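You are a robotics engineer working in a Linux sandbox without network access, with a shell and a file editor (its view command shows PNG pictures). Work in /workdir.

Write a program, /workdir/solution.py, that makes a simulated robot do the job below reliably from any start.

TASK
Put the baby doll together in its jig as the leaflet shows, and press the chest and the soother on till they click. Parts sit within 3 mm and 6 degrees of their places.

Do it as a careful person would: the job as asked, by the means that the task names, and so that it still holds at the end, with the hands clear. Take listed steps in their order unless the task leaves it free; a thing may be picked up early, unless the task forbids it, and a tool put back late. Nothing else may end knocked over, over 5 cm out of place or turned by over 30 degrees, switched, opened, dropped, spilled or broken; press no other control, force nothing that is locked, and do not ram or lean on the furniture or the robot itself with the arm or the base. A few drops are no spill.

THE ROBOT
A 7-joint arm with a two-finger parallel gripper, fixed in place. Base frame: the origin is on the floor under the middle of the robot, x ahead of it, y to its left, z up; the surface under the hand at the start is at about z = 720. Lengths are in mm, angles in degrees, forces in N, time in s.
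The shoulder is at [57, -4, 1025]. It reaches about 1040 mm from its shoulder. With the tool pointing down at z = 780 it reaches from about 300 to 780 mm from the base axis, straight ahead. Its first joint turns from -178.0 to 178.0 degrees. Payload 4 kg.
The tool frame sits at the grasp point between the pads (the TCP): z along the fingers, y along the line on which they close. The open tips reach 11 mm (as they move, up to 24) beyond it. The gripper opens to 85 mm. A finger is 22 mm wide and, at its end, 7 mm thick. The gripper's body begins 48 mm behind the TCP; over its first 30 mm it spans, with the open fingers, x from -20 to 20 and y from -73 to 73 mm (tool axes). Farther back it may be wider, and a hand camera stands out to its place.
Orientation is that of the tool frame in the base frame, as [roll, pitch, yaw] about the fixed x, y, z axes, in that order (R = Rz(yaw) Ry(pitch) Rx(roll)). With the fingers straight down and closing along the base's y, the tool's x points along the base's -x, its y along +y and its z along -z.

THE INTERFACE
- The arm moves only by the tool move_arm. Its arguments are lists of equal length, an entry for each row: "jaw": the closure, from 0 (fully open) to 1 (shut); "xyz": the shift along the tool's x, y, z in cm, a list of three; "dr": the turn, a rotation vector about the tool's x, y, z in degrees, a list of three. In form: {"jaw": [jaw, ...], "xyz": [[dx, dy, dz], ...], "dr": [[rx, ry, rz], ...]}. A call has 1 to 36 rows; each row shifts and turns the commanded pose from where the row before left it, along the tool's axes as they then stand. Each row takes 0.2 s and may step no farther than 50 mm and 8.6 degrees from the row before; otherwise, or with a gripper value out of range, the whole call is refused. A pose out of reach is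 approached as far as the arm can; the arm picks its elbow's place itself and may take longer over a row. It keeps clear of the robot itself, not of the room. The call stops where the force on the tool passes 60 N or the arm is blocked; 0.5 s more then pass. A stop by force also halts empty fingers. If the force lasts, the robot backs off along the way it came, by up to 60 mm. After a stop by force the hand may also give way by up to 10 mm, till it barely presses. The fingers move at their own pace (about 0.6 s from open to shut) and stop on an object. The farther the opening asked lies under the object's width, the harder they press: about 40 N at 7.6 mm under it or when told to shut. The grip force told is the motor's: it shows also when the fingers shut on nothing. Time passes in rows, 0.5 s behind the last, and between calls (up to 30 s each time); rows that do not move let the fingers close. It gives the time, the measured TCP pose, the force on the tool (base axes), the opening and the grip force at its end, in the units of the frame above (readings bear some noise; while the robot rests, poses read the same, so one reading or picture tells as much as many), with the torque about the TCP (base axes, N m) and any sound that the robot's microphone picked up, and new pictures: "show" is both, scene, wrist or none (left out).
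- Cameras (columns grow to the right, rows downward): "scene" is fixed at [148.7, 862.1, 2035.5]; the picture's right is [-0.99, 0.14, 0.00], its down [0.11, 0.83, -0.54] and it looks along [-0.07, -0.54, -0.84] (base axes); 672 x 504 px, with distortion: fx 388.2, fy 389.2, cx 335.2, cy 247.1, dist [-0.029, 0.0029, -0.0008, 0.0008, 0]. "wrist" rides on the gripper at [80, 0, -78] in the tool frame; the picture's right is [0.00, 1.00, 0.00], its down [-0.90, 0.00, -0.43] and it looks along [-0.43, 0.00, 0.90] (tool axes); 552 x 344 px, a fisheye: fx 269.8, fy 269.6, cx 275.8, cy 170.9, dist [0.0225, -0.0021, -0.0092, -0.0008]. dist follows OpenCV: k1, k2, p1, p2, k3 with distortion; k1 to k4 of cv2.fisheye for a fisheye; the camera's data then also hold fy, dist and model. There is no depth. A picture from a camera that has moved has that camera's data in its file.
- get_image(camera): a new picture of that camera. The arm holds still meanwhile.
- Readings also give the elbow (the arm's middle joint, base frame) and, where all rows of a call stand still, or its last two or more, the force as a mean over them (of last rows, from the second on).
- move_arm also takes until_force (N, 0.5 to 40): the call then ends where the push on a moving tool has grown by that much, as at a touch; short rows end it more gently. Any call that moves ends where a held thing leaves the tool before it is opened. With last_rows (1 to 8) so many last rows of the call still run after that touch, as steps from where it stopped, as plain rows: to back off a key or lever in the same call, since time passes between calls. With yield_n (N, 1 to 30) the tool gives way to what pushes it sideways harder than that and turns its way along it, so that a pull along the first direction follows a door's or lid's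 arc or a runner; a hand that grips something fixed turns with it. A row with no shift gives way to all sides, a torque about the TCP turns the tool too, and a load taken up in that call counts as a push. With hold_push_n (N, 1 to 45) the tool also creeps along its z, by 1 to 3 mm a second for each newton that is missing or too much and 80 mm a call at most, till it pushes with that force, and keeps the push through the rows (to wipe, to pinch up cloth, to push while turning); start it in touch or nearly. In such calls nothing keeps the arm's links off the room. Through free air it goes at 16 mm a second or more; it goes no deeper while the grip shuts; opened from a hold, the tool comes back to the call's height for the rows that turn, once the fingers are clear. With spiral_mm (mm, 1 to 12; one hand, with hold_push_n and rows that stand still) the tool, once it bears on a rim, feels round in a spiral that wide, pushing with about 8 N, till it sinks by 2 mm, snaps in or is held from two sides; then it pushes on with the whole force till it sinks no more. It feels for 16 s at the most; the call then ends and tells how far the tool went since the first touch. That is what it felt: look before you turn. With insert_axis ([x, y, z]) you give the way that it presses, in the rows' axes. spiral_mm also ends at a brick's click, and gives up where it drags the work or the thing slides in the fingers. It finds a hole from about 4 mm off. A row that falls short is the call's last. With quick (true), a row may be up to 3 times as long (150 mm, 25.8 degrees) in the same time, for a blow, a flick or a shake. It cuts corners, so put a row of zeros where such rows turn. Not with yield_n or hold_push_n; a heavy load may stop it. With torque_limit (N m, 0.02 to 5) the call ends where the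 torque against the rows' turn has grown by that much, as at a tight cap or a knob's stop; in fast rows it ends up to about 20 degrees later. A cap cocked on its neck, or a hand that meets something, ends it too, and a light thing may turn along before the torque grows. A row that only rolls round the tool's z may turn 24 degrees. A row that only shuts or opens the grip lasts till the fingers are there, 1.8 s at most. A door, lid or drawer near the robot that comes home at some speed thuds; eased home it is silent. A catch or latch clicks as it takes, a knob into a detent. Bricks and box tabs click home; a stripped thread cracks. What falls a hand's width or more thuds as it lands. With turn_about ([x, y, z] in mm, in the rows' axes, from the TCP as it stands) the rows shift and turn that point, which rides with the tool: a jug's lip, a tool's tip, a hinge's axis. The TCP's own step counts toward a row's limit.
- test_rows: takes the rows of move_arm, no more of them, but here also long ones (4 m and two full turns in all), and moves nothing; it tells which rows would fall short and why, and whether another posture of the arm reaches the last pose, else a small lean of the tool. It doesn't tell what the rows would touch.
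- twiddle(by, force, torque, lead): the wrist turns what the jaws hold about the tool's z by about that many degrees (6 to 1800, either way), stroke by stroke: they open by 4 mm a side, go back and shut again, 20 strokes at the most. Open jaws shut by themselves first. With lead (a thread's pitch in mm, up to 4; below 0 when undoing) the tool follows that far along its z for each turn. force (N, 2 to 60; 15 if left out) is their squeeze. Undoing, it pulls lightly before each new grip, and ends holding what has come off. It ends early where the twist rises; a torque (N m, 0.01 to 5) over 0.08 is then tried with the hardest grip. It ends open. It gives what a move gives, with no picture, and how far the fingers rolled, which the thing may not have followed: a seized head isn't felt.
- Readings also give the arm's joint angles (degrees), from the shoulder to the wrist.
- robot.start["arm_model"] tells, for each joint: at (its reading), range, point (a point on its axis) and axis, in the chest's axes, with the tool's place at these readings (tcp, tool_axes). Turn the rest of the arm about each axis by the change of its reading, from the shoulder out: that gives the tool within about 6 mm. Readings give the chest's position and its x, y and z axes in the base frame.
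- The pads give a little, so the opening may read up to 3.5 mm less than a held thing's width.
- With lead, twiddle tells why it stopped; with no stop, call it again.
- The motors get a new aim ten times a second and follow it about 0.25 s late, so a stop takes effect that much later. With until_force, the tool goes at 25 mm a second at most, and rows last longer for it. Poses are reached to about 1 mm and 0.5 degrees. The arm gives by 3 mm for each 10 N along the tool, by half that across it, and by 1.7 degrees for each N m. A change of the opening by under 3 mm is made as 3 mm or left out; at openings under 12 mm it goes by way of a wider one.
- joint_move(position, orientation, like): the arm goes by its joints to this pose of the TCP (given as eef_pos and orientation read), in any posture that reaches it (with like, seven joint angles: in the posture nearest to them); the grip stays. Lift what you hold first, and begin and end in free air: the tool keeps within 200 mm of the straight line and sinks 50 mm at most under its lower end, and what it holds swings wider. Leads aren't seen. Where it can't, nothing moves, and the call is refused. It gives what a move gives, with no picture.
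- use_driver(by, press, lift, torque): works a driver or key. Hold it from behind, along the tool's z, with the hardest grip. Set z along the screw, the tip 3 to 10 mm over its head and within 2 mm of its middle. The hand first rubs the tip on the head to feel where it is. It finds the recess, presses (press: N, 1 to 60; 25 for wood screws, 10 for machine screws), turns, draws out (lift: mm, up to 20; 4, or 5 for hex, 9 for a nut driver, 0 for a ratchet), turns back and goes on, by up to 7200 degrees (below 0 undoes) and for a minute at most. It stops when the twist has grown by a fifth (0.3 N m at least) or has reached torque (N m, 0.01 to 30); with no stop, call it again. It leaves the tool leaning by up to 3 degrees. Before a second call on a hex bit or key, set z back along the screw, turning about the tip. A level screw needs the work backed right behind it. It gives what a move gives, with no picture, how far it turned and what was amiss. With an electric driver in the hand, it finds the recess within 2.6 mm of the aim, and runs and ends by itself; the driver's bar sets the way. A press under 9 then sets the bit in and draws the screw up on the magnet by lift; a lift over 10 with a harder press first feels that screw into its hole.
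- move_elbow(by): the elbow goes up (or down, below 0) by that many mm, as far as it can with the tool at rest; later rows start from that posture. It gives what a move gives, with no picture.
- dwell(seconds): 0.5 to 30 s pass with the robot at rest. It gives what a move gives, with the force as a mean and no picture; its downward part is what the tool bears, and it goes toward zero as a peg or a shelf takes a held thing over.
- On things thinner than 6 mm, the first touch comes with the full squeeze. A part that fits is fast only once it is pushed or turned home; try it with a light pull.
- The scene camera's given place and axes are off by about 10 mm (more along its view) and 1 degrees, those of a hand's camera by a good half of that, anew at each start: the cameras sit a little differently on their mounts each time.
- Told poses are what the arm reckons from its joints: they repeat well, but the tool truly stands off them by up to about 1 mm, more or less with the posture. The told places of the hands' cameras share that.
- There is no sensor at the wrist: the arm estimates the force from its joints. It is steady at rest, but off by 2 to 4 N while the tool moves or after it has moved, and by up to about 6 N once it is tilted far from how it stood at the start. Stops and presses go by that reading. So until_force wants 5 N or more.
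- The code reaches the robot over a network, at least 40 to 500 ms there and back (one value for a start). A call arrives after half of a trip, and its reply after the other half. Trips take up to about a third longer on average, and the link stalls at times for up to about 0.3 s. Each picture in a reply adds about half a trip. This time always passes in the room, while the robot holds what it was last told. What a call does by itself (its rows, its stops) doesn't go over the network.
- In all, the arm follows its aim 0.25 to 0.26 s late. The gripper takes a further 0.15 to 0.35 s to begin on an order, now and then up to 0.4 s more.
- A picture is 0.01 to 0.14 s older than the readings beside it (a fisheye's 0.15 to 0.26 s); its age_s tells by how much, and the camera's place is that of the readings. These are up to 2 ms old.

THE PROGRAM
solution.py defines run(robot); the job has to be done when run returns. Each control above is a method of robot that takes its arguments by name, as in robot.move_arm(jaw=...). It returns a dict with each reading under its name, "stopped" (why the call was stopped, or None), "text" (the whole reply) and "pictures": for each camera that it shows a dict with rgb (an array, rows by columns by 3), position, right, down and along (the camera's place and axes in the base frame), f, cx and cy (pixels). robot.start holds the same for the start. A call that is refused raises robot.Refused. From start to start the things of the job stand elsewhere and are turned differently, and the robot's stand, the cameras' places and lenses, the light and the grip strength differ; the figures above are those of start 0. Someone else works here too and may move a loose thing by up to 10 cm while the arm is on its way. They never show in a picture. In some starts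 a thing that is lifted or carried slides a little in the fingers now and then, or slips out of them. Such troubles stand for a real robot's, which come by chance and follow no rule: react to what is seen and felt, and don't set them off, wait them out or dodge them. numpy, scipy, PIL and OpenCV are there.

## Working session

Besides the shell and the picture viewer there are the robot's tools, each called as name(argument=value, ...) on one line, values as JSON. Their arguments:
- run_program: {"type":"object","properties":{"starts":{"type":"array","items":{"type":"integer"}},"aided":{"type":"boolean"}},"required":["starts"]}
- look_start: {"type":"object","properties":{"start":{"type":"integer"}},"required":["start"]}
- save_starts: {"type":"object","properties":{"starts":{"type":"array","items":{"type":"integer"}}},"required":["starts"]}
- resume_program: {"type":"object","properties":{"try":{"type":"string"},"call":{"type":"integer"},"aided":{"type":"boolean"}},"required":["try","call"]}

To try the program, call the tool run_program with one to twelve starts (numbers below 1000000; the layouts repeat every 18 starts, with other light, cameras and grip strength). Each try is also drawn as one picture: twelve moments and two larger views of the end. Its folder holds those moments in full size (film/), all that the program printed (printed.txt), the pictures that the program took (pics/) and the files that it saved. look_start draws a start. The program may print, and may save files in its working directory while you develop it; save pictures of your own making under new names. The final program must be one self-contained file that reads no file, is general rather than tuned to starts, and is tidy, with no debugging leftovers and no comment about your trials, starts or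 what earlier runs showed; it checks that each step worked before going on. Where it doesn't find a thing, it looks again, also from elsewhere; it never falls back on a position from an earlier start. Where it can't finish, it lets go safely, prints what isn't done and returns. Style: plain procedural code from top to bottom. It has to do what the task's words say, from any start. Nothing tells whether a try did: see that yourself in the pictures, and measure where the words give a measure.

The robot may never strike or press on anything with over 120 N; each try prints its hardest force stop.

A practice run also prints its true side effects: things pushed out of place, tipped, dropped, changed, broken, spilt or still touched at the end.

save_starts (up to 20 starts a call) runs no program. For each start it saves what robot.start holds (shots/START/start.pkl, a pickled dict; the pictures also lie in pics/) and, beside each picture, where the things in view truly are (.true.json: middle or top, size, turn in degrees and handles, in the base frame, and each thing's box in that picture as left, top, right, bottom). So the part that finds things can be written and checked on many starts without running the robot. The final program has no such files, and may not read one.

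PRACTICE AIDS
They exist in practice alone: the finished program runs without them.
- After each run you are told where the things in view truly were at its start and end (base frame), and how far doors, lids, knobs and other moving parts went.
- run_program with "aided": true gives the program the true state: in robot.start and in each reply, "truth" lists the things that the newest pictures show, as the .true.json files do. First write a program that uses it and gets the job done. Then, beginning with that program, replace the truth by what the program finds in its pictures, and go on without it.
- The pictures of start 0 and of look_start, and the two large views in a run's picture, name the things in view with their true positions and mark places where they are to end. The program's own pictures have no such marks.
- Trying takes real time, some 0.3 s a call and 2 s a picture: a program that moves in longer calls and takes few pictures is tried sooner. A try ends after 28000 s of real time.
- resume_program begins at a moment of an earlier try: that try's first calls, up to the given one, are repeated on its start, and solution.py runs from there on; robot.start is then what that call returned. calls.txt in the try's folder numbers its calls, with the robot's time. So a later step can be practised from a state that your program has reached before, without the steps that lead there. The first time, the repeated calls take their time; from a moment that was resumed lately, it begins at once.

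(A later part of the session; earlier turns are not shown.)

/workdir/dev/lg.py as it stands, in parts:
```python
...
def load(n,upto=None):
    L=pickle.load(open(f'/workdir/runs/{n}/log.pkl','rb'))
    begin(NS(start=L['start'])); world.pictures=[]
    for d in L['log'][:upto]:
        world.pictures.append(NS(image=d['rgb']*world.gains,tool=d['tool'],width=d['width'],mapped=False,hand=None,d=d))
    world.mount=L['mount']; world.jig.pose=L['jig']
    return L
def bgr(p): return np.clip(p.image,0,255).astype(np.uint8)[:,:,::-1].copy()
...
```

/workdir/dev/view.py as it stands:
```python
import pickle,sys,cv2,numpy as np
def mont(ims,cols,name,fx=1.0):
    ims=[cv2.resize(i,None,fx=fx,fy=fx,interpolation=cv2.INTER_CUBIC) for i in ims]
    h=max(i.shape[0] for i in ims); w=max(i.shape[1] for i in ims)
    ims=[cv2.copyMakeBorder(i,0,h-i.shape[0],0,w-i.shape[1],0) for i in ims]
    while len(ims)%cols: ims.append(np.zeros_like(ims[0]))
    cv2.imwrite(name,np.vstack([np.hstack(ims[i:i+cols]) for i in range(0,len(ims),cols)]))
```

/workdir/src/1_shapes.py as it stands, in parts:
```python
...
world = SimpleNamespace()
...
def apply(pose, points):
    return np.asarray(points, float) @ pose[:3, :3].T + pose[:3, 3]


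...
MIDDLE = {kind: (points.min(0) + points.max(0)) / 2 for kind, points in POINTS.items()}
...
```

```bash
cd /workdir && cat dev/rec.py dev/trace.py dev/sm.sh dev/tr.sh dev/lg.py dev/ov.py; ls dev runs
```

```text
# ---- dev only: recorder
import pickle as _pk, time as _tm, traceback as _tb
_LOG = []
_keep, _run = keep_picture, run


def keep_picture(reply):
    pic = _keep(reply)
    _LOG.append(dict(rgb=reply["pictures"]["wrist"]["rgb"], tool=pic.tool.copy(), width=pic.width, q=reply["joint angles"], t=reply["time_s"],
                     truth=reply.get("truth"), mount=world.mount.copy(), jig=world.jig.pose.copy(),
                     parts=[(p.kind, p.pose.copy()) for p in world.parts], by=[f.name for f in _tb.extract_stack()[-6:-1]]))
    pic.index = len(_LOG) - 1
    return pic


def run(robot):
    t0 = _tm.process_time()
    try:
        _run(robot)
    finally:
        print("cpu", round(_tm.process_time() - t0), "sim", world.reply["time_s"], "pics", len(_LOG))
        _pk.dump(dict(log=_LOG, start={k: v for k, v in robot.start.items()}, mount=world.mount, jig=world.jig.pose,
                      parts=[(p.kind, p.pose) for p in world.parts]), open("log.pkl", "wb"))


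# ---- dev only: tracing
_NAMES = {"doll back": "back", "doll chest": "chest", "doll head": "head", "left doll arm": "left arm", "right doll arm": "right arm",
          "left doll leg": "left leg", "right doll leg": "right leg", "steel weight": "weight", "voice drum": "drum", "soother": "soother"}
_TR = open("trace.txt", "w")
def _say(*a):
    print(f"[{world.reply['time_s']:.0f} p{len(_LOG)-1}]", *a, file=_TR, flush=True)
def _r(v, n=1): return np.round(np.asarray(v, float), n).tolist()
def _ps(pose): return f"{_r(pose[:3,3])} r{_r(turn_of(pose))}"
def _truth(part):
    for d in _LOG[::-1][:1]:
        c = [t for t in d["truth"] or [] if _NAMES.get(t["name"]) == part.kind]
        if c:
            t = min(c, key=lambda t: np.linalg.norm(middle(part) - t["centre"]))
            yaw = np.degrees(np.arctan2(part.pose[1, 0], part.pose[0, 0]))
            return f"ERR {_r(middle(part) - t['centre'])} yaw {'' if part.kind in ROUND else round(wrap(yaw - t['yaw']),1)} truetilt {t['tilt']}"
    return ""
def _wrap(name, after):
    f = globals().get(name)
    if f is None: return
    def g(*a, **k):
        b = [x.pose.copy() for x in a[:1] if hasattr(x, "pose")]
        t = _tm.process_time(); r = f(*a, **k)
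        after(r, b[0] if b else None, _tm.process_time() - t, *a, **k)
        return r
    globals()[name] = g
def _afit(r, b, t, thing, pictures, *a, **k):
    caller = _tb.extract_stack()[-3].name
    if caller in ("refit", "see_in_hand", "seat", "set_level", "still_there"):
        _say("  fit", caller, thing.kind, len(pictures), f"sc {r:.2f} mv", _r(middle(thing) - apply(b, MIDDLE[thing.kind])), _r(turn_of(thing.pose @ inverse(b))), _truth(thing))
_wrap("fit", _afit)
def _asend(r, b, t, path, *a, **k):
    rp = world.reply; txt = rp["text"]
    snd = [l for l in txt.splitlines() if "heard" in l]
    if (rp["stopped"] and ("changed by as much" not in rp["stopped"] or _tb.extract_stack()[-4].name != "lower")) or snd:
        _say("  send", _tb.extract_stack()[-4].name, "STOP", (rp["stopped"] or "")[:60], snd, "at", _r(rp["eef_pos"],0), "F", rp["wrist_force"], "w", rp["width"])
_wrap("send", _asend)
def _aplan(r, b, t, part, goal=None, *a):
    if r is None: return _say("PLAN", part.kind, "aside" if goal is None else "doll", f"{t:.1f}s None")
    pick, place = tool_for(r.hold, part.pose), tool_for(r.hold, r.goal)
    _say("PLAN", part.kind, "aside" if goal is None else "doll", f"{t:.1f}s cost {r.cost:.0f} pick {_r(pick[:3,3],0)} h{heading_and_tilt(pick)[0]:.0f} t{180-tilt_of(pick):.0f} grip {_r(inverse(r.hold.pose)[:3,3])} place {_r(place[:3,3],0)} h{heading_and_tilt(place)[0]:.0f} t{180-tilt_of(place):.0f} parttilt {tilt_of(r.goal):.0f}")
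_wrap("plan_transfer", _aplan)
_wrap("pick_up", lambda r, b, t, plan: _say("PICK", plan.hold.part.kind, r, "w", world.reply["width"], "f", world.reply["grasp_force"]))
_wrap("carry", lambda r, b, t, *a: r or _say("CARRY failed"))
_wrap("lower", lambda r, b, t, *a: _say("  lower", _r(r, 2), "F", world.reply["wrist_force"], "w", world.reply["width"]))
_wrap("insert", lambda r, b, t, hold, goal, ray: _say("INSERT", hold.part.kind, r, _r((tool_now() @ hold.pose - goal)[:3, 3], 2), "ray", _r(ray, 2)))
_wrap("change_posture", lambda r, b, t, *a: _say("  posture", _r(joints_now(), 0)))
_wrap("push_home", lambda r, b, t, *a: _say("PUSH", r, world.reply["eef_pos"], world.reply["wrist_force"]))
_wrap("forget", lambda r, b, t, part: _say("FORGET", part.kind, _tb.extract_stack()[-3].name))
_wrap("set_down", lambda r, b, t, hold: _say("SETDOWN", hold.part.kind))
_wrap("draw_nearer", lambda r, b, t, part: _say("DRAG", part.kind))
_wrap("travel", lambda r, b, t, *a: r or _say("TRAVEL failed"))
_wrap("look", lambda r, b, t, *a, **k: r or _say("LOOK failed"))
_wrap("shown_in", lambda r, b, t, part, *a: r or _say("  not shown", part.kind))
_wrap("tell_ends", lambda r, b, t, part, *a: part.kind == "drum" and _say("  ends", round(tilt_of(part.pose)), _r([hole_contrast(part, v) for v in a[0]], 2)))
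_wrap("search", lambda r, b, t, parts, pics, c, reach, a: _say("SEARCH", reach, a, r, f"{t:.0f}s", *[f"{p.kind} {p.known} t{tilt_of(p.pose):.0f} {_truth(p)}" for p in parts if len(parts) < 3 or not p.known]))
_wrap("calibrate", lambda r, b, t, *a: _say("CAL", round(r, 2), _ps(world.jig.pose), _r(world.mount[:3, 3])))
_wrap("examine", lambda r, b, t, part, *a: _say("EXAM", part.kind, r, "level" * int(part.level), *(("OFF", _r(apply(inverse(goal_of(part)) @ part.pose, MIDDLE[part.kind]) - MIDDLE[part.kind]), _r(turn_of(inverse(goal_of(part)) @ part.pose))) if part.placed else ("at", _r(middle(part), 0), "tilt", round(tilt_of(part.pose))))))
_wrap("put_in", lambda r, b, t, part: _say("DONE" if r else "FAILED", part.kind))
#!/bin/bash
# summary of runs: sm.sh 015
for d in /workdir/runs/$1_start*; do echo "== $(basename $d) $(tail -2 $d/printed.txt | cut -c1-90 | tr '\n' ' ')"; awk '
/ lower /{n++}
/INSERT/{printf "%s%s:%d%s ", substr($4,1,1), ($4=="left"||$4=="right")?substr($5,1,1):"", n, ($0~/False/)?"F":""; n=0}
/PLAN.* aside/{printf "S(%s)%s ", $4, ($0~/None/)?"None":""; n=-1}
/PICK/{n=0}
/PICK.*False/{printf "pickF "}
/left the tool/{printf "SLIP "}
/FORGET/{printf "forget(%s,%s) ", $4, $NF}
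/SETDOWN/{printf "SETDOWN "}
/DRAG/{printf "DRAG "}
/failed/{printf "%sF ", $3}
/PUSH False/{printf "pushF "}
/SEARCH (130|240)/{printf "s%s ", ($0~/True True/)?"":"F"}
/FAILED/{printf "FAILED "}
END{print ""}' $d/trace.txt; done
#!/bin/bash
# compact trace
sed -E 's/ \| wrist_force.*position: \[[^]]*\] \| chest axes: \[\[.*\]\]//; s/; the commanded pose.*one//' /workdir/runs/$1/trace.txt | grep -E "${2:-.}" | cut -c1-${3:-200}
import pickle,numpy as np,cv2,glob
from types import SimpleNamespace as NS
import sol
from sol import *
from view import mont
def load(n,upto=None):
    L=pickle.load(open(f'/workdir/runs/{n}/log.pkl','rb'))
    begin(NS(start=L['start'])); world.pictures=[]
    for d in L['log'][:upto]:
        world.pictures.append(NS(image=d['rgb']*world.gains,tool=d['tool'],width=d['width'],mapped=False,hand=None,d=d))
    world.mount=L['mount']; world.jig.pose=L['jig']
    return L
def bgr(p): return np.clip(p.image,0,255).astype(np.uint8)[:,:,::-1].copy()
if __name__=='__main__':
    import sys
    L=load(sys.argv[1]); a,b=(int(sys.argv[2]),int(sys.argv[3])) if len(sys.argv)>2 else (0,12)
    ims=[]
    for i,p in list(enumerate(world.pictures))[a:b]:
        im=bgr(p); cv2.putText(im,str(i),(40,30),0,0.8,(0,255,255),2); ims.append(im)
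        print(i,p.tool[:3,3].round(),np.round(heading_and_tilt(p.tool)[0]),heading_and_tilt(p.tool)[1].round(),np.round(p.d['q']).astype(int),p.d['t'])
    mont(ims,3,'/workdir/v.png',1.0)
from lg import *
import sys
def overlay(p,things,others,centre=None,half=70,fx=4,span=2.5):
    c=project(p,centre) if centre is not None else np.array([276,172]); u0,v0=int(c[0]-half),int(c[1]-half)
    im=cv2.copyMakeBorder(bgr(p),400,400,400,400,0)[v0+400:v0+400+2*half,u0+400:u0+400+2*half]
    im=cv2.resize(im,None,fx=fx,fy=fx,interpolation=cv2.INTER_CUBIC)
    for t in things:
        pts,n,col=outline(t,p,others,2.0); g=find_edges(p,pts,n,col,span); uv=project(p,pts)
        for (u,v),e in zip(uv,g):
            cv2.circle(im,(int((u-u0+0.5)*fx),int((v-v0+0.5)*fx)),1,(0,255,255) if abs(e)<0.7 else (0,0,255) if np.isfinite(e) else (255,0,255),-1)
    return im
def state(L,i):
    d=L['log'][min(i,len(L['log'])-1)]; world.mount=d['mount']; world.jig.pose=d['jig']; world.parts=[body(k,p) for k,p in d['parts']]
if __name__=='__main__':
    L=load(sys.argv[1]); ims=[]
    half=int(sys.argv[2])
    for a in sys.argv[3:]:
        i,j=(map(int,a.split(':')) if ':' in a else (int(a),int(a)+1)); state(L,j); p=world.pictures[i]
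        near=[t for t in world.parts if np.linalg.norm(middle(t)-p.tool[:3,3])<170]
        t=min(world.parts,key=lambda t:np.linalg.norm(project(p,middle(t))-(276,200)))
        ims.append(overlay(p,near,everything(),middle(t),half,max(1,280//half)))
    mont(ims,3,'/workdir/v.png')
dev:
arm.pkl
back.pkl
base.py
build.sh
cf.py
chest.pkl
d1.py
d2.py
d3.py
d4.py
d5.py
d6.py
d7.py
d8.py
d9.py
e1.py
e2.py
e3.py
e4.py
e5.py
e6.py
f1.py
f2.py
f3.py
ff.py
fh.py
fj.py
fp.py
fq.py
g1.py
geo.py
head.pkl
jig0.pkl
jig1.pkl
kin.py
leg.pkl
lg.py
m1.py
m2.py
m3.py
ov.py
r1.py
rec.py
seed.py
sm.sh
sol.py
t1.py
t2.py
t3.py
t4.py
t5.py
t6.py
t7.py
t8.py
t9.py
tr.sh
trace.py
view.py

runs:
002_start1
003_start0
004_start0
005_start0
005_start15
006_start0
007_start0
007_start17
007_start9
008_start0
009_start18
010_start0
010_start3
011_start3
012_start19
012_start20
012_start21
012_start22
012_start23
012_start24
012_start25
012_start26
012_start27
013_start28
013_start29
013_start30
013_start31
013_start32
013_start33
013_start34
013_start35
013_start36
014_start0
014_start14
015_start1
015_start11
015_start14
015_start16
015_start17
015_start4
```

```bash
cd /workdir && dev/sm.sh 015; dev/tr.sh 015_start17 "." 170 | head -70
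```

```text
== 015_start1 Not done: not in place: soother. cpu 100 sim 940.7 pics 114 
s S(soother) pickF b:2 w:1 w:1 d:1 rl:1 ll:1 ll:1 S(head) ra:4F ra:4F la:2 h:1 c:1 sF forget(soother,examine) sF FAILED 
== 015_start11 The doll is together; the chest and the soother have clicked. cpu 54 sim 693.8 pics 89 
b:1 w:1 w:1 s S(drum) s d:3 rl:1 ll:1 ra:1 la:1 h:1 c:1 s:2 
== 015_start14 The doll is together; the chest and the soother have clicked. cpu 69 sim 783.5 pics 98 
S(soother) b:1 w:1 s S(weight) s w:1 d:1 rl:1 ll:1 ra:1 la:1 h:1 S(chest)None forget(chest,draw_nearer) DRAG s c:1 s:1 
== 015_start16 The doll is together; the chest and the soother have clicked. cpu 65 sim 921.7 pics 93 
b:1 w:1 s S(weight) w:9F w:9F w:9F SETDOWN w:1 d:2 rl:1 ll:1 ra:1 la:1 h:1 c:1 s:1 
== 015_start17 Not done: not in place: back, weight, weight, drum, right leg, left leg, right arm, left a cpu 41 sim 829.6 pics 84 
b:1F b:1F SETDOWN b:1F b:1F SETDOWN b:1F b:1F SETDOWN b:1F b:1F SETDOWN b:1F b:1F SETDOWN b:1F b:1F SETDOWN b:1F b:1F SETDOWN b:1F b:1F SETDOWN b:1F b:1F SETDOWN b:1F b:1F SETDOWN b:1F b:1F SLIP CARRYF SETDOWN forget(back,let_go) s b:1F b:1F SETDOWN b:1F b:1F SETDOWN b:1F b:1F SETDOWN FAILED 
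== 015_start4 The doll is together; the chest and the soother have clicked. cpu 81 sim 926.3 pics 111 
b:1 SLIP CARRYF forget(weight,let_go) s w:1 s S(weight) SLIP CARRYF forget(weight,let_go) sF forget(weight,examine) s s S(weight) s w:1 d:1 rl:1 ll:1 ra:1 la:1 h:1 ll:1 c:1 s:2 
[34 p6] CAL 0.88 [601.8, -328.9, 720.3] r[0.0, 0.0, -135.1] [80.4, 3.2, -85.6]
[58 p12] CAL 0.89 [601.9, -328.9, 720.2] r[0.0, 0.0, -135.1] [80.4, 3.2, -85.6]
[58 p12] SEARCH 480 False True 13s
[83 p14]   fit refit back 2 sc 0.83 mv [0.2, 0.2, 1.1] [-0.3, -0.1, 0.1] ERR [0.3, -0.1, 0.5] yaw 0.3 truetilt 0
[83 p14]   fit set_level back 2 sc 0.83 mv [-0.0, -0.0, 0.0] [-0.0, 0.0, -0.0] ERR [0.3, -0.1, 0.4] yaw 0.3 truetilt 0
[83 p14] EXAM back True level at [741.0, -160.0, 732.0] tilt 0
[83 p14] PLAN back doll 0.3s cost 6 pick [740.0, -159.0, 748.0] h131 t0 grip [2.0, 0.0, 27.8] place [600.0, -330.0, 761.0] h-135 t0 parttilt 0
[90 p15]   fit still_there back 1 sc 0.91 mv [-0.3, 0.0, -0.0] [0.0, 0.0, -0.1] ERR [-0.0, -0.1, 0.4] yaw 0.3 truetilt 0
[97 p15] PICK back True w 57.9 f 31.4
[108 p16]   fit see_in_hand back 1 sc 0.83 mv [-0.2, -0.1, -0.0] [-0.0, 0.0, 0.0] ERR [0.3, -0.5, 0.2] yaw -0.0 truetilt 0
[108 p16]   fit see_in_hand back 1 sc 0.90 mv [-0.3, -0.1, -0.1] [-0.6, 0.6, 0.0] ERR [0.2, -0.5, 0.2] yaw -0.0 truetilt 0
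[108 p16]   fit seat jig 1 sc 0.81 mv [-0.0, 0.2, -0.0] [0.0, 0.0, -0.0] 
[112 p16]   lower [0.75, -0.15, 15.81] F [-0.6, -2.3, 1.2] w 57.9
[112 p16] INSERT back False [0.7, -0.19, 15.81] ray [0.46, 0.43, -0.78]
[114 p17]   fit see_in_hand back 1 sc 0.83 mv [-0.0, 0.0, -0.0] [-0.0, 0.0, 0.1] ERR [-0.2, -0.3, -0.3] yaw 0.0 truetilt 0
[114 p17]   fit see_in_hand back 1 sc 0.90 mv [-0.1, -0.0, -0.0] [-0.8, 0.6, 0.0] ERR [-0.3, -0.3, -0.3] yaw -0.0 truetilt 0
[114 p17]   fit seat jig 1 sc 0.82 mv [-0.1, -0.0, -0.0] [0.0, 0.0, 0.0] 
[117 p17]   lower [1.14, -0.0, 15.62] F [-1.3, -1.4, 0.7] w 57.9
[117 p17] INSERT back False [1.09, -0.05, 15.62] ray [0.46, 0.43, -0.78]
[119 p17]   lower [1.04, -0.0, 15.62] F [-1.2, -0.5, 0.0] w 57.9
[130 p17]   lower [0.51, 0.15, 0.4] F [-0.1, -1.1, 1.3] w 57.9
[130 p17] SETDOWN back
[143 p19]   fit refit back 2 sc 0.95 mv [0.2, 0.1, -0.4] [-0.1, 0.3, -0.1] ERR [0.7, 0.2, -0.0] yaw 0.2 truetilt 0
[143 p19]   fit set_level back 2 sc 0.94 mv [-0.0, -0.0, -0.0] [-0.0, 0.0, 0.0] ERR [0.7, 0.2, 0.4] yaw 0.2 truetilt 0
[143 p19] EXAM back True level at [511.0, -180.0, 732.0] tilt 0
[143 p19] PLAN back doll 0.2s cost 5 pick [509.0, -181.0, 748.0] h-150 t0 grip [2.0, 0.0, 27.8] place [600.0, -330.0, 761.0] h-135 t0 parttilt 0
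[148 p20]   fit still_there back 1 sc 0.94 mv [-0.3, -0.1, -0.0] [-0.0, 0.0, 0.0] ERR [0.4, 0.1, 0.4] yaw 0.2 truetilt 0
[154 p20] PICK back True w 57.9 f 31.8
[160 p21]   fit see_in_hand back 1 sc 0.87 mv [0.1, 0.2, 0.0] [-0.0, 0.0, -0.1] ERR [0.1, 0.4, 0.2] yaw -0.2 truetilt 0
[160 p21]   fit see_in_hand back 1 sc 0.90 mv [-0.1, 0.0, 0.3] [-0.8, 0.8, -0.1] ERR [-0.1, 0.2, 0.5] yaw -0.3 truetilt 0
[160 p21]   fit seat jig 1 sc 0.81 mv [0.2, -0.2, -0.0] [0.0, 0.0, 0.0] 
[164 p21]   lower [0.88, 0.27, 15.41] F [-0.6, -1.4, -0.6] w 57.9
[164 p21] INSERT back False [1.02, 0.19, 15.41] ray [0.46, 0.43, -0.77]
[166 p22]   fit see_in_hand back 1 sc 0.87 mv [0.0, -0.0, 0.0] [-0.0, 0.0, -0.0] ERR [0.4, 0.1, -0.5] yaw -0.3 truetilt 0
[166 p22]   fit see_in_hand back 1 sc 0.88 mv [-0.2, -0.2, 0.4] [-0.7, 0.6, 0.0] ERR [0.2, -0.1, -0.1] yaw -0.2 truetilt 0
[166 p22]   fit seat jig 1 sc 0.85 mv [-0.2, 0.3, -0.0] [0.0, -0.0, -0.0] 
[169 p22]   lower [0.97, -0.12, 15.12] F [-1.5, -1.2, 1.1] w 57.9
[169 p22] INSERT back False [0.9, -0.06, 15.12] ray [0.46, 0.43, -0.78]
[172 p22]   lower [1.67, -0.22, 15.22] F [-0.1, -2.3, 0.1] w 57.9
[183 p22]   lower [0.72, -0.02, 0.21] F [0.1, -1.4, 1.2] w 57.9
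[183 p22] SETDOWN back
[196 p24]   fit refit back 2 sc 0.89 mv [-0.4, 0.3, -0.1] [-0.1, -0.0, 0.2] ERR [0.2, 0.3, -0.0] yaw -0.1 truetilt 0
[196 p24]   fit set_level back 2 sc 0.87 mv [0.0, -0.0, -0.0] [0.0, -0.0, 0.0] ERR [0.3, 0.3, 0.4] yaw -0.1 truetilt 0
[196 p24] EXAM back True level at [510.0, -180.0, 732.0] tilt 0
[196 p24] PLAN back doll 0.2s cost 5 pick [509.0, -181.0, 748.0] h60 t0 grip [2.0, -0.0, 27.8] place [600.0, -330.0, 760.0] h45 t0 parttilt 0
[205 p25]   fit still_there back 1 sc 0.95 mv [-0.2, 0.2, -0.0] [0.0, -0.0, -0.1] ERR [0.1, 0.4, 0.4] yaw -0.2 truetilt 0
[212 p25] PICK back True w 57.9 f 31.4
[218 p26]   fit see_in_hand back 1 sc 0.87 mv [-0.0, 0.1, -0.0] [0.0, -0.0, 0.1] ERR [0.0, -0.3, 0.2] yaw 0.1 truetilt 0
[218 p26]   fit see_in_hand back 1 sc 0.91 mv [-0.2, -0.1, -0.4] [0.3, -0.3, 0.2] ERR [-0.2, -0.5, -0.3] yaw 0.2 truetilt 0
[218 p26]   fit seat jig 1 sc 0.91 mv [0.1, -0.2, -0.0] [-0.0, -0.0, -0.0] 
[222 p26]   lower [4.3, -1.92, 15.59] F [-1.2, -1.0, -0.5] w 57.9
[222 p26] INSERT back False [4.68, -2.15, 15.6] ray [-0.45, -0.42, -0.79]
[224 p27]   fit see_in_hand back 1 sc 0.82 mv [0.0, 0.0, -0.0] [0.0, -0.0, 0.1] ERR [-0.0, 0.5, -0.2] yaw 0.2 truetilt 1
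[224 p27]   fit see_in_hand back 1 sc 0.86 mv [-0.2, -0.2, -0.5] [0.3, -0.3, 0.1] ERR [-0.2, 0.3, -0.7] yaw 0.2 truetilt 1
[224 p27]   fit seat jig 1 sc 0.85 mv [-0.0, 0.2, -0.0] [-0.0, 0.0, 0.0] 
[227 p27]   lower [0.57, -0.4, 15.29] F [0.0, -1.5, 0.4] w 57.9
[227 p27] INSERT back False [0.66, -0.39, 15.29] ray [-0.44, -0.42, -0.79]
[228 p27]   lower [0.77, -0.4, 15.29] F [0.3, -0.7, 0.7] w 57.9
[239 p27]   lower [0.38, 0.03, 0.38] F [-0.2, -1.1, 0.8] w 57.9
[239 p27] SETDOWN back
[250 p29]   fit refit back 2 sc 0.89 mv [-0.1, -0.1, -0.3] [-0.4, 0.2, 0.2] ERR [0.2, -0.1, 0.1] yaw -0.0 truetilt 0
[250 p29]   fit set_level back 2 sc 0.88 mv [-0.0, -0.0, -0.0] [-0.0, 0.0, -0.0] ERR [0.2, -0.1, 0.4] yaw -0.0 truetilt 0
[250 p29] EXAM back True level at [510.0, -180.0, 732.0] tilt 0
[250 p29] PLAN back doll 0.2s cost 5 pick [509.0, -182.0, 748.0] h60 t0 grip [2.0, -0.0, 27.8] place [600.0, -330.0, 760.0] h45 t0 parttilt 0
[256 p30]   fit still_there back 1 sc 0.96 mv [0.0, 0.2, -0.0] [0.0, -0.0, -0.3] ERR [0.2, 0.0, 0.4] yaw -0.3 truetilt 0
[262 p30] PICK back True w 57.9 f 31.5
[268 p31]   fit see_in_hand back 1 sc 0.91 mv [0.2, 0.1, -0.0] [0.0, -0.0, 0.0] ERR [0.1, 0.2, -0.2] yaw 0.2 truetilt 0
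[268 p31]   fit see_in_hand back 1 sc 0.92 mv [0.0, -0.1, -0.4] [0.4, -0.3, 0.0] ERR [-0.1, 0.0, -0.7] yaw 0.2 truetilt 0
[268 p31]   fit seat jig 1 sc 0.92 mv [0.2, -0.1, -0.0] [-0.0, -0.0, 0.0] 
[271 p31]   lower [0.19, -0.63, 15.39] F [-0.5, -2.0, 1.0] w 57.9
```

View /workdir/start0/pics/000_wrist.png

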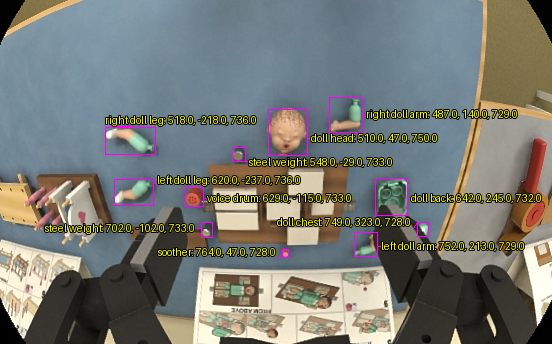

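```bash
cd /workdir && cat dev/g1.py; cd dev && python3 - <<'E'
from lg import *
L=load('015_start17')
for k,p in L['log'][13]['parts']: print(k, apply(p,MIDDLE[k]).round(1))
for t in L['log'][0]['truth'] or []: print(t['name'],t['centre'],t['tilt'])
ims=[bgr(world.pictures[i]) for i in (1,2,3,4,5,6)]
mont(ims,3,'/workdir/v.png',1.0)
E
```

```text
from d5 import *
from ov import overlay
import sol
L=load('015_start17',13); T=truths(L,range(13)); print([(k,p[:3,3].round().tolist()) for k,p in L['log'][13]['parts'] if k=='weight'])
print([t['centre'] for t in T if 'weight' in t['name']])
pics=world.pictures[1:]
for p,(k,pose) in zip(world.parts,L['log'][13]['parts']): p.pose=pose; p.known=True
J=sol.judge
def jj(g,P):
    r=J(g,P); v=best_views(P,middle(g),4); print('   ',round(r,2),round(colour_credit(g,v),2),middle(g).round(),round(tilt_of(g.pose))); return r
sol.judge=jj
ws=world.parts[1:3]; cs=[middle(w) for w in ws]+[np.array((646,-323,745.))]
for w in ws: w.pose=frame()
search(ws,pics,middle(world.jig),480,False)
mont([overlay(q,ws,everything(),c,30,4) for c in cs for q in best_views(pics,c,4)],4,'/workdir/v.png')
back [ 741.2 -160.3  731.4]
weight [ 305.7 -399.3  732.4]
weight [633.2 -91.5 742.5]
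drum [ 429.7 -331.5  732.2]
right leg [ 429.2 -237.5  734.5]
left leg [ 383.6 -509.7  734.7]
right arm [ 909.8 -214.7  726.8]
left arm [ 762.2 -304.4  728.5]
head [670.7  15.9 748.4]
chest [607.5 -87.5 728. ]
soother [ 372.6 -366.6  727.6]
doll back [741.0, -160.0, 732.0] 0
right doll leg [429.0, -238.0, 736.0] 0
right doll arm [910.0, -215.0, 729.0] 0
left doll leg [383.0, -509.0, 736.0] 0
left doll arm [762.0, -304.0, 729.0] 0
doll head [670.0, 16.0, 750.0] 0
steel weight [305.0, -399.0, 733.0] 0
steel weight [646.0, -323.0, 745.0] 3
voice drum [429.0, -332.0, 733.0] 0
doll chest [607.0, -87.0, 728.0] 0
soother [372.0, -367.0, 728.0] 0
```

View /workdir/v.png

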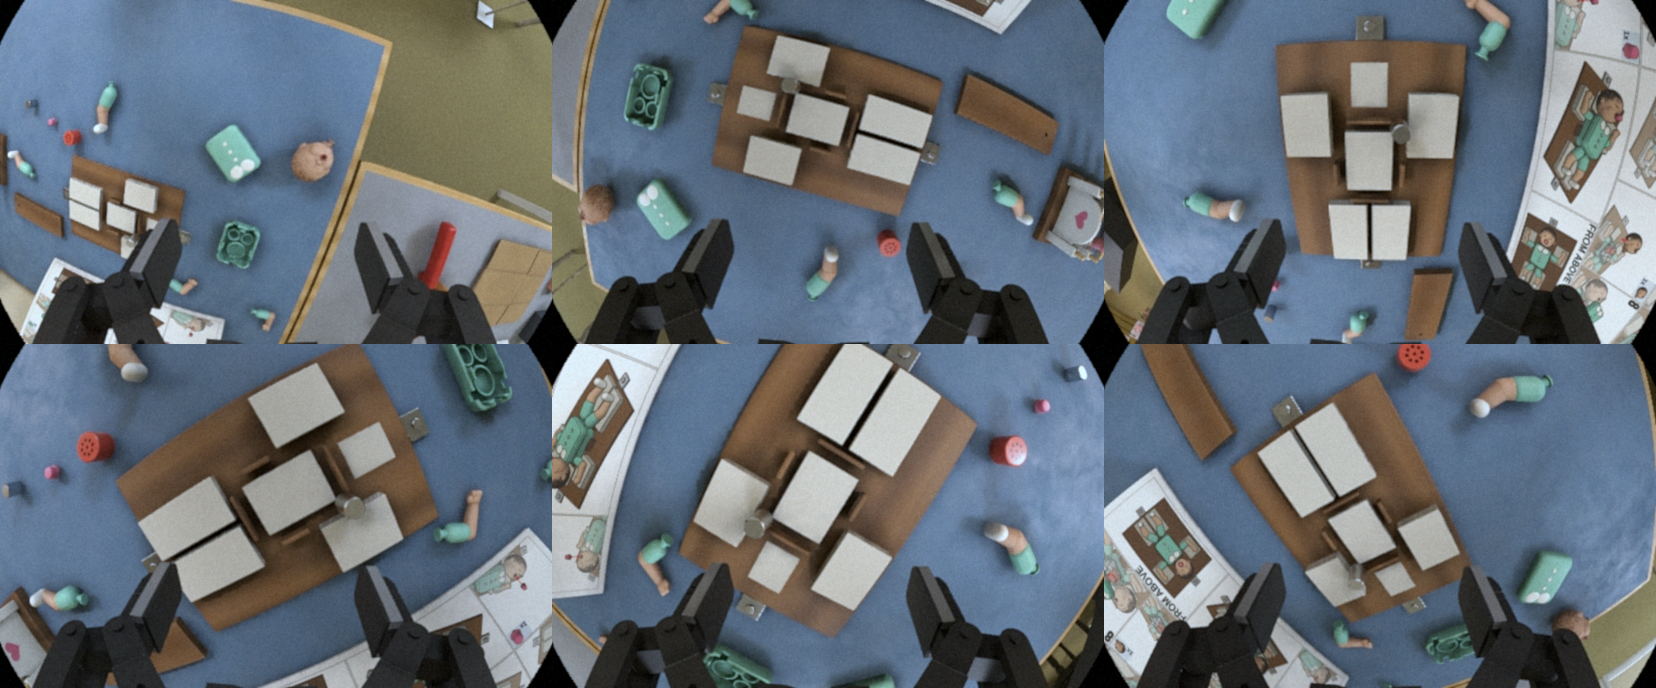

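```bash
cd /workdir/dev && python3 g1.py; cd ..; dev/tr.sh 015_start1 "." 190 | sed -n '1,30p'
```

```text
[('weight', [306.0, -399.0, 719.0]), ('weight', [633.0, -91.0, 730.0])]
[[305.0, -399.0, 733.0], [646.0, -323.0, 745.0]]
    0.58 0.64 [ 306. -399.  732.] 0
    0.6 0.78 [ 646. -323.  745.] 0
    0.59 0.88 [633. -92. 742.] 0
    0.49 0.79 [631. -76. 732.] 0
[35 p6] CAL 0.86 [657.7, -57.2, 720.7] r[0.0, -0.0, -90.1] [79.2, -0.8, -73.9]
[42 p6]   posture [-30.0, 30.0, 5.0, 84.0, -3.0, 66.0, -100.0]
[63 p12] CAL 0.85 [657.7, -57.3, 720.8] r[0.0, -0.0, -90.1] [79.2, -0.9, -73.9]
[63 p12] SEARCH 480 False True 14s
[87 p14]   fit refit back 2 sc 0.90 mv [-0.3, 0.2, -0.3] [-0.4, -1.3, 0.0] ERR [0.3, 0.2, 0.7] yaw -0.4 truetilt 0
[87 p14]   fit set_level back 2 sc 0.88 mv [0.0, -0.0, -0.0] [-0.0, -0.0, -0.0] ERR [0.3, 0.2, 1.0] yaw -0.4 truetilt 0
[87 p14] EXAM back True level at [586.0, 179.0, 733.0] tilt 0
[96 p16]   fit refit soother 2 sc 0.86 mv [-0.1, -0.1, 0.0] [-3.0, 3.2, 0.3] ERR [-0.8, -0.4, 0.7] yaw  truetilt 18
[100 p17] SEARCH 130 True True 3s soother True t17 ERR [-0.9, -0.7, 0.6] yaw  truetilt 18
[100 p17]   fit refit soother 3 sc 0.88 mv [0.0, -0.0, 0.1] [-1.1, 0.5, 0.2] ERR [-0.9, -0.7, 0.7] yaw  truetilt 18
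[100 p17] EXAM soother True  at [685.0, -25.0, 735.0] tilt 18
[100 p17] PLAN soother aside 5.7s cost 32 pick [683.0, -21.0, 756.0] h1 t10 grip [-8.2, 0.0, 28.3] place [502.0, -300.0, 749.0] h0 t12 parttilt 0
[117 p18]   fit still_there soother 1 sc 0.88 mv [0.5, -0.1, -0.0] [-0.0, 0.0, 0.0] ERR [-0.4, -0.8, 0.7] yaw  truetilt 18
[122 p18]   send pick_up STOP stopped in row 13: the force on the tool changed by as much  [] at [683.0, -21.0, 762.0] F [0.7, 1.7, -0.6] w 23.7
[123 p18] PICK soother False w 23.2 f 0.0
[132 p20]   fit refit back 2 sc 0.89 mv [0.0, -0.0, -0.1] [-0.7, -0.4, -0.1] ERR [0.3, 0.1, 0.9] yaw -0.6 truetilt 0
[132 p20]   fit set_level back 2 sc 0.87 mv [0.0, -0.1, -0.0] [-0.0, -0.0, -0.0] ERR [0.4, 0.1, 1.0] yaw -0.6 truetilt 0
[132 p20] EXAM back True level at [586.0, 179.0, 733.0] tilt 0
[132 p20] PLAN back doll 0.2s cost 5 pick [586.0, 177.0, 749.0] h71 t0 grip [2.0, -0.0, 27.8] place [658.0, -59.0, 761.0] h90 t0 parttilt 0
[139 p21]   fit still_there back 1 sc 0.88 mv [0.2, 0.2, -0.0] [0.0, -0.0, 0.0] ERR [0.5, 0.3, 1.0] yaw -0.6 truetilt 0
[145 p21] PICK back True w 57.9 f 33.8
[153 p22]   fit see_in_hand back 1 sc 0.80 mv [-0.1, 0.3, -0.0] [0.0, 0.0, 0.0] ERR [0.0, -0.2, 0.3] yaw -0.2 truetilt 0
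[153 p22]   fit see_in_hand back 1 sc 0.91 mv [-0.1, -0.1, -0.7] [0.5, -0.0, -0.0] ERR [-0.0, -0.7, -0.3] yaw -0.2 truetilt 0
[153 p22]   fit seat jig 1 sc 0.83 mv [0.2, -0.4, -0.0] [-0.0, -0.0, 0.1] 
[157 p22]   lower [-0.46, -0.89, 8.44] F [0.8, -0.4, -0.4] w 57.9
[164 p22]   lower [0.15, -0.15, -0.76] F [0.2, 0.8, 0.2] w 57.9
[164 p22] INSERT back True [0.35, 0.54, -0.77] ray [0.0, -0.65, -0.76]
[175 p24]   fit refit back 2 sc 0.94 mv [-0.3, 0.1, 0.5] [-0.4, -0.0, 0.1] ERR [-0.1, -0.2, 0.3] yaw -0.1 truetilt 0
[175 p24] EXAM back True  OFF [-0.6, 0.0, -0.3] [0.1, -0.5, -0.1]
[175 p24] DONE back
```

View /workdir/v.png

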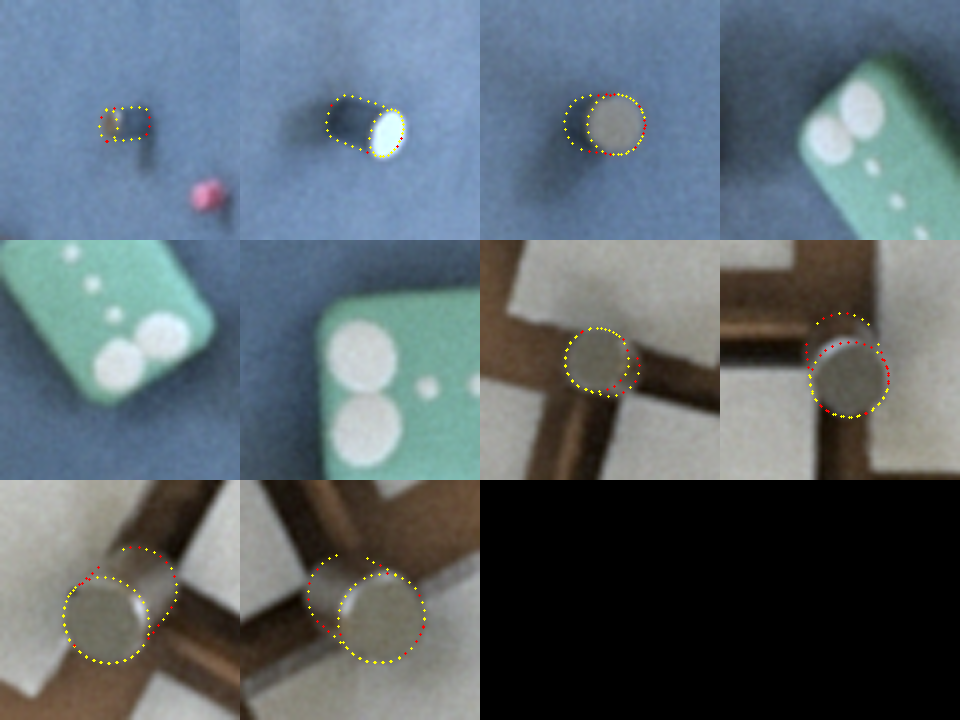

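```bash
cd /workdir && for r in 015_start1 015_start11 015_start14 015_start16 015_start4 014_start0; do echo == $r; dev/tr.sh $r "fit seat (back|head)|INSERT" 130 | awk '/fit seat/{s=$0; sub(/.*fit seat /,"",s); sub(/ truetilt.*/,"",s)} /INSERT/{print $4,($4=="left"||$4=="right")?$5:"",($0~/False/)?"F":"T", s}' | uniq | tail -n +2; done
```

```text
== 015_start1
weight  T back 1 sc 0.95 mv [-0.2, -0.3, 0.0] [-0.0, 0.0, 0.2] ERR [-0.3, -0.5, 0.6] yaw 0.1
weight  T back 1 sc 0.82 mv [0.3, -0.0, 0.0] [-0.0, -0.0, -0.4] ERR [0.0, -0.5, 0.6] yaw -0.3
drum  T back 1 sc 0.86 mv [-0.6, 0.6, 0.0] [0.0, 0.0, -0.2] ERR [-0.6, 0.0, 0.6] yaw -0.4
right leg T back 1 sc 0.71 mv [-0.1, -0.4, -0.0] [0.0, -0.0, -0.0] ERR [-0.7, -0.3, 0.6] yaw -0.5
left leg T back 1 sc 0.50 mv [3.5, -0.2, -0.0] [-0.0, -0.0, 0.1] ERR [2.9, -0.5, 0.6] yaw -0.3
left leg T back 1 sc 0.78 mv [-3.0, 0.0, -0.0] [0.0, 0.0, -0.7] ERR [-0.1, -0.5, 0.6] yaw -0.1
right arm F back 1 sc 0.76 mv [0.2, 0.3, -0.0] [0.0, -0.0, -0.2] ERR [0.1, -0.2, 0.6] yaw -0.2
right arm F back 1 sc 0.76 mv [-0.3, 0.0, -0.0] [0.0, -0.0, 0.4] ERR [-0.2, -0.1, 0.6] yaw 0.2
left arm T back 1 sc 0.81 mv [0.8, -0.1, -0.0] [-0.0, -0.0, -0.1] ERR [0.6, -0.2, 0.6] yaw -0.9
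head  T back 1 sc 0.63 mv [-0.2, 0.1, -0.0] [-0.0, -0.0, -0.6] ERR [0.4, -0.2, 0.6] yaw -0.5
chest  T back 1 sc 0.68 mv [0.8, 0.4, 0.0] [-0.0, 0.0, 1.4] ERR [0.9, 0.8, 0.6] yaw 1.2
== 015_start11
weight  T back 1 sc 0.98 mv [0.6, -0.4, -0.0] [0.0, -0.0, -0.1] ERR [-0.2, -0.5, -0.2] yaw -0.1
weight  T back 1 sc 0.95 mv [-0.7, -0.2, -0.0] [-0.0, 0.0, -0.2] ERR [0.1, -0.7, -0.2] yaw -0.3
drum  T back 1 sc 0.88 mv [-0.0, 0.5, -0.0] [0.0, -0.0, -0.1] ERR [0.1, 0.8, -0.2] yaw -0.4
right leg T back 1 sc 0.61 mv [-1.1, -1.3, -0.0] [-0.0, 0.0, -1.0] ERR [-2.0, -0.4, -0.2] yaw -1.4
left leg T back 1 sc 0.86 mv [0.8, 0.7, -0.0] [0.0, 0.0, 1.5] ERR [-0.2, 0.2, -0.2] yaw 0.1
right arm T back 1 sc 0.82 mv [0.6, 0.2, -0.0] [0.0, -0.0, -0.2] ERR [0.4, 0.5, -0.2] yaw -0.1
left arm T back 1 sc 0.93 mv [0.7, -0.3, -0.0] [-0.0, -0.0, -1.0] ERR [1.0, 0.2, -0.2] yaw -1.1
head  T back 1 sc 0.70 mv [-1.1, 0.4, -0.0] [-0.0, -0.0, 0.1] ERR [-0.0, 0.5, -0.2] yaw -1.0
chest  T back 1 sc 0.57 mv [-1.0, -0.2, 0.0] [0.0, 0.0, -1.9] ERR [-0.9, -0.8, -0.2] yaw -1.6
soother  T head 1 sc 0.83 mv [-0.1, -0.1, -0.0] [-0.0, 0.0, -0.1] ERR [-0.7, -1.6, 0.3] yaw -0.5
== 015_start14
weight  T back 1 sc 0.96 mv [0.0, 0.1, -0.0] [-0.0, -0.0, -0.1] ERR [-0.0, 0.4, -0.2] yaw -0.5
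weight  T back 1 sc 0.87 mv [0.0, -0.2, -0.0] [-0.0, -0.0, 0.4] ERR [-0.0, 0.2, -0.2] yaw -0.1
drum  T back 1 sc 0.94 mv [-0.2, 0.8, -0.0] [0.0, -0.0, -0.1] ERR [-0.2, 1.0, -0.2] yaw -0.2
right leg T back 1 sc 0.88 mv [0.2, -0.6, -0.0] [-0.0, -0.0, -0.1] ERR [0.1, 0.4, -0.2] yaw -0.3
left leg T back 1 sc 0.60 mv [0.7, -0.7, -0.0] [0.0, -0.0, 1.0] ERR [0.8, -0.3, -0.2] yaw 0.6
right arm T back 1 sc 0.81 mv [-0.3, 0.7, -0.0] [0.0, -0.0, -0.6] ERR [-0.5, 0.4, -0.2] yaw -0.0
left arm T back 1 sc 0.98 mv [0.6, -0.1, -0.0] [-0.0, -0.0, -0.5] ERR [0.1, 0.3, -0.2] yaw -0.5
head  T back 1 sc 0.82 mv [-0.8, 0.2, -0.0] [-0.0, -0.0, 0.4] ERR [-0.7, 0.5, -0.3] yaw -0.1
chest  T back 1 sc 0.00 mv [0.0, 0.0, 0.0] [0.0, 0.0, 0.0] ERR [-0.8, -0.4, -0.2] yaw -0.2
soother  T head 1 sc 0.88 mv [-0.2, -1.1, 0.0] [0.0, 0.0, -1.2] ERR [-0.6, 0.2, -0.6] yaw -0.2
== 015_start16
weight  T back 1 sc 0.98 mv [-0.4, -0.2, 0.0] [-0.0, -0.0, 0.1] ERR [-0.0, 0.3, -0.3] yaw -0.1
weight  F back 1 sc 0.87 mv [0.4, -0.0, 0.0] [-0.0, 0.0, -0.1] ERR [0.3, 0.3, -0.3] yaw -0.1
weight  F back 1 sc 0.82 mv [-0.2, 0.2, 0.0] [-0.0, 0.0, -0.1] ERR [0.1, 0.5, -0.3] yaw -0.2
weight  F back 1 sc 0.87 mv [0.4, -0.0, 0.0] [0.0, 0.0, -0.1] ERR [0.5, 0.4, -0.3] yaw -0.3
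weight  T back 1 sc 0.93 mv [-0.6, -0.1, -0.0] [0.0, 0.0, 0.0] ERR [-0.1, 0.4, -0.3] yaw -0.3
drum  T back 1 sc 0.91 mv [0.4, 0.5, -0.0] [0.0, -0.0, 0.2] ERR [0.3, 0.9, -0.3] yaw -0.1
right leg T back 1 sc 0.55 mv [-0.7, -1.0, -0.0] [-0.0, 0.0, -0.8] ERR [-1.4, -0.2, -0.3] yaw -0.9
left leg T back 1 sc 0.38 mv [1.4, -0.2, -0.0] [0.0, -0.0, 1.1] ERR [1.0, -0.4, -0.3] yaw 0.2
right arm T back 1 sc 0.81 mv [-0.4, 1.0, -0.0] [0.0, 0.0, -0.2] ERR [-0.4, 0.6, -0.3] yaw 0.0
left arm T back 1 sc 0.77 mv [-0.1, -0.2, -0.0] [0.0, 0.0, -0.1] ERR [-0.5, 0.4, -0.3] yaw -0.0
head  T back 1 sc 1.00 mv [-0.1, 1.1, -0.0] [0.0, -0.0, -0.4] ERR [-0.6, 1.6, -0.3] yaw 0.5
chest  T back 1 sc 0.00 mv [0.0, 0.0, 0.0] [0.0, 0.0, 0.0] ERR [0.3, -0.0, -0.3] yaw -0.2
soother  T head 1 sc 0.67 mv [0.3, 0.2, -0.0] [-0.0, 0.0, 0.6] ERR [-0.2, -0.4, -0.4] yaw 1.0
== 015_start4
weight  T back 1 sc 0.97 mv [0.5, 0.1, -0.0] [0.0, -0.0, 0.1] ERR [0.5, -0.3, 0.3] yaw 0.3
weight  T back 1 sc 0.88 mv [0.3, -0.5, 0.0] [-0.0, -0.0, -0.2] ERR [0.8, -0.8, 0.3] yaw 0.1
drum  T back 1 sc 0.90 mv [-0.4, 0.4, 0.0] [0.0, 0.0, 0.2] ERR [0.4, -0.4, 0.3] yaw 0.3
right leg T back 1 sc 0.76 mv [0.0, -0.2, -0.0] [0.0, -0.0, -0.3] ERR [0.4, -0.6, 0.3] yaw 0.1
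left leg T back 1 sc 0.70 mv [1.3, -0.2, -0.0] [0.0, -0.0, 1.4] ERR [1.7, -0.7, 0.3] yaw 1.4
right arm T back 1 sc 0.77 mv [-1.6, -0.1, -0.0] [0.0, 0.0, -0.2] ERR [0.1, -0.9, 0.3] yaw 0.3
left arm T back 1 sc 0.96 mv [0.7, 0.1, -0.0] [-0.0, -0.0, -0.3] ERR [0.7, -0.8, 0.3] yaw -0.0
head  T back 1 sc 0.77 mv [-0.4, -2.3, 0.0] [-0.0, -0.0, -0.8] ERR [-0.7, -3.2, 0.3] yaw 0.2
left leg T back 1 sc 0.82 mv [0.1, -0.0, -0.0] [0.0, 0.0, 0.2] ERR [0.1, -0.3, 0.3] yaw 0.1
chest  T back 1 sc 0.96 mv [-0.1, -0.3, 0.0] [-0.0, 0.0, -0.2] ERR [0.0, -0.6, 0.3] yaw -0.0
soother  T head 1 sc 0.95 mv [0.2, 0.3, -0.0] [-0.0, 0.0, -0.3] ERR [0.4, -0.7, 0.3] yaw 0.2
== 014_start0
weight  T back 1 sc 0.97 mv [0.3, 0.1, -0.0] [0.0, -0.0, -0.0] ERR [-0.0, 0.1, 0.1] yaw -0.1
weight  T back 1 sc 0.89 mv [-0.3, -0.5, -0.0] [-0.0, -0.0, -0.1] ERR [0.6, 0.6, 0.1] yaw -0.2
drum  T back 1 sc 0.92 mv [-0.5, 0.5, -0.0] [-0.0, 0.0, 0.1] ERR [0.1, 1.0, 0.1] yaw -0.1
right leg T back 1 sc 0.86 mv [-0.9, -1.1, -0.0] [-0.0, 0.0, -0.3] ERR [-0.7, -0.0, 0.1] yaw -0.4
left leg T back 1 sc 0.84 mv [0.5, 0.7, -0.0] [0.0, 0.0, 0.4] ERR [-0.3, 0.6, 0.1] yaw -0.1
right arm T back 1 sc 0.81 mv [0.2, 0.2, -0.0] [0.0, -0.0, -0.0] ERR [-0.1, 0.8, 0.1] yaw -0.1
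left arm T back 1 sc 0.90 mv [-0.4, -0.2, -0.0] [0.0, 0.0, 0.1] ERR [-0.5, 0.7, 0.1] yaw -0.0
head  T back 1 sc 0.61 mv [0.8, 0.9, -0.0] [-0.0, 0.0, -0.4] ERR [0.4, 0.5, 0.1] yaw 0.6
chest  T back 1 sc 0.93 mv [0.0, -0.4, -0.0] [0.0, -0.0, 0.5] ERR [0.5, -0.2, 0.1] yaw 0.4
soother  T head 1 sc 0.88 mv [0.1, 0.3, 0.0] [0.0, 0.0, -0.3] ERR [-0.3, -0.0, -0.1] yaw -0.5
```

```bash
cd /workdir && dev/tr.sh 015_start1 "." 200 | awk '/PLAN right arm/,/DONE right arm/' | head -40
```

```text
[548 p67] PLAN right arm doll 0.2s cost 15 pick [749.0, 147.0, 749.0] h-76 t12 grip [0.5, -24.6, 28.4] place [612.0, -35.0, 768.0] h3 t12 parttilt 0
[552 p68]   fit still_there right arm 1 sc 0.90 mv [0.2, 0.0, 0.0] [-0.0, 0.0, -0.1] ERR [-0.7, -0.0, 0.7] yaw 0.7 truetilt 0
[559 p68] PICK right arm True w 18.4 f 33.8
[566 p69]   fit see_in_hand right arm 1 sc 0.95 mv [0.4, 0.2, 0.1] [0.2, 0.0, -0.9] ERR [0.8, -0.0, 0.1] yaw -0.0 truetilt 1
[566 p69]   fit see_in_hand right arm 1 sc 0.97 mv [-0.1, 0.1, -0.9] [0.2, 0.9, -0.8] ERR [0.3, -0.1, -0.9] yaw 0.0 truetilt 1
[566 p69]   fit seat back 1 sc 0.76 mv [0.2, 0.3, -0.0] [0.0, -0.0, -0.2] ERR [0.1, -0.2, 0.6] yaw -0.2 truetilt 0
[571 p69]   lower [0.57, -0.09, 6.15] F [2.3, -1.3, 1.8] w 18.4
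[577 p69]   lower [0.2, -0.54, 5.55] F [0.9, -0.3, 1.8] w 17.9
[582 p69]   lower [0.18, -0.04, 5.45] F [0.2, 0.5, 0.4] w 17.9
[589 p69]   lower [-0.31, -0.54, 5.85] F [1.1, -0.2, 2.4] w 17.9
[590 p69] INSERT right arm False [0.09, -0.97, 8.34] ray [-0.49, 0.08, -0.87]
[592 p70]   fit see_in_hand right arm 1 sc 0.88 mv [0.1, 0.0, 0.0] [0.1, 0.0, -0.3] ERR [0.2, -0.1, 0.2] yaw -0.3 truetilt 1
[592 p70]   fit see_in_hand right arm 1 sc 0.88 mv [-0.1, -0.0, -0.4] [0.0, 0.7, -0.3] ERR [0.1, -0.2, -0.2] yaw -0.4 truetilt 1
[592 p70]   fit seat back 1 sc 0.76 mv [-0.3, 0.0, -0.0] [0.0, -0.0, 0.4] ERR [-0.2, -0.1, 0.6] yaw 0.2 truetilt 0
[596 p70]   lower [0.05, -0.67, 5.66] F [0.2, 0.7, 3.2] w 17.9
[602 p70]   lower [-0.23, 0.06, 5.66] F [2.7, 1.2, 2.0] w 17.9
[608 p70]   lower [-0.23, -1.0, 5.56] F [1.5, 0.4, 2.0] w 17.9
[614 p70]   lower [-0.7, -0.34, 5.76] F [-0.2, 1.1, 1.1] w 17.9
[615 p70] INSERT right arm False [0.32, -0.09, 8.9] ray [-0.49, 0.07, -0.87]
[618 p70]   lower [-0.55, 0.03, 5.56] F [0.5, -1.0, 2.9] w 17.9
[631 p72]   fit refit right arm 2 sc 0.87 mv [0.1, -0.3, -4.8] [0.2, 0.4, 0.9] ERR [0.3, 0.2, 0.9] yaw 0.1 truetilt 0
[631 p72] EXAM right arm True  OFF [0.4, -0.4, 0.6] [-0.1, -0.2, 0.9]
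[631 p72] DONE right arm
```

```bash
cd /workdir/dev && python3 - <<'E'
from lg import *
L=load('015_start1')
ims=[cv2.resize(bgr(world.pictures[i])[60:300,140:420],None,fx=2,fy=2,interpolation=cv2.INTER_CUBIC) for i in (18,22,69,70,71,72)]
mont(ims,3,'/workdir/v.png',1.0)
for i in (19,24,69,72,100):
  print(i,[(t['name'],t['centre'],t['tilt']) for t in L['log'][i]['truth'] if 'sooth' in t['name'] or 'arm' in t['name']])
E
```

```text
19 [('right doll arm', [764.0, 151.0, 729.0], 0), ('left doll arm', [686.0, 180.0, 729.0], 0), ('soother', [686.0, -24.0, 734.0], 18)]
24 [('right doll arm', [764.0, 151.0, 729.0], 0), ('left doll arm', [686.0, 180.0, 729.0], 0), ('soother', [686.0, -14.0, 732.0], 98)]
69 [('right doll arm', [611.0, -21.0, 773.0], 1), ('left doll arm', [686.0, 180.0, 729.0], 0), ('soother', [686.0, -14.0, 732.0], 98)]
72 [('right doll arm', [610.0, -21.0, 748.0], 0), ('left doll arm', [686.0, 180.0, 729.0], 0), ('soother', [686.0, -14.0, 732.0], 98)]
100 [('right doll arm', [611.0, -20.0, 748.0], 0), ('left doll arm', [706.0, -21.0, 748.0], 0)]
```

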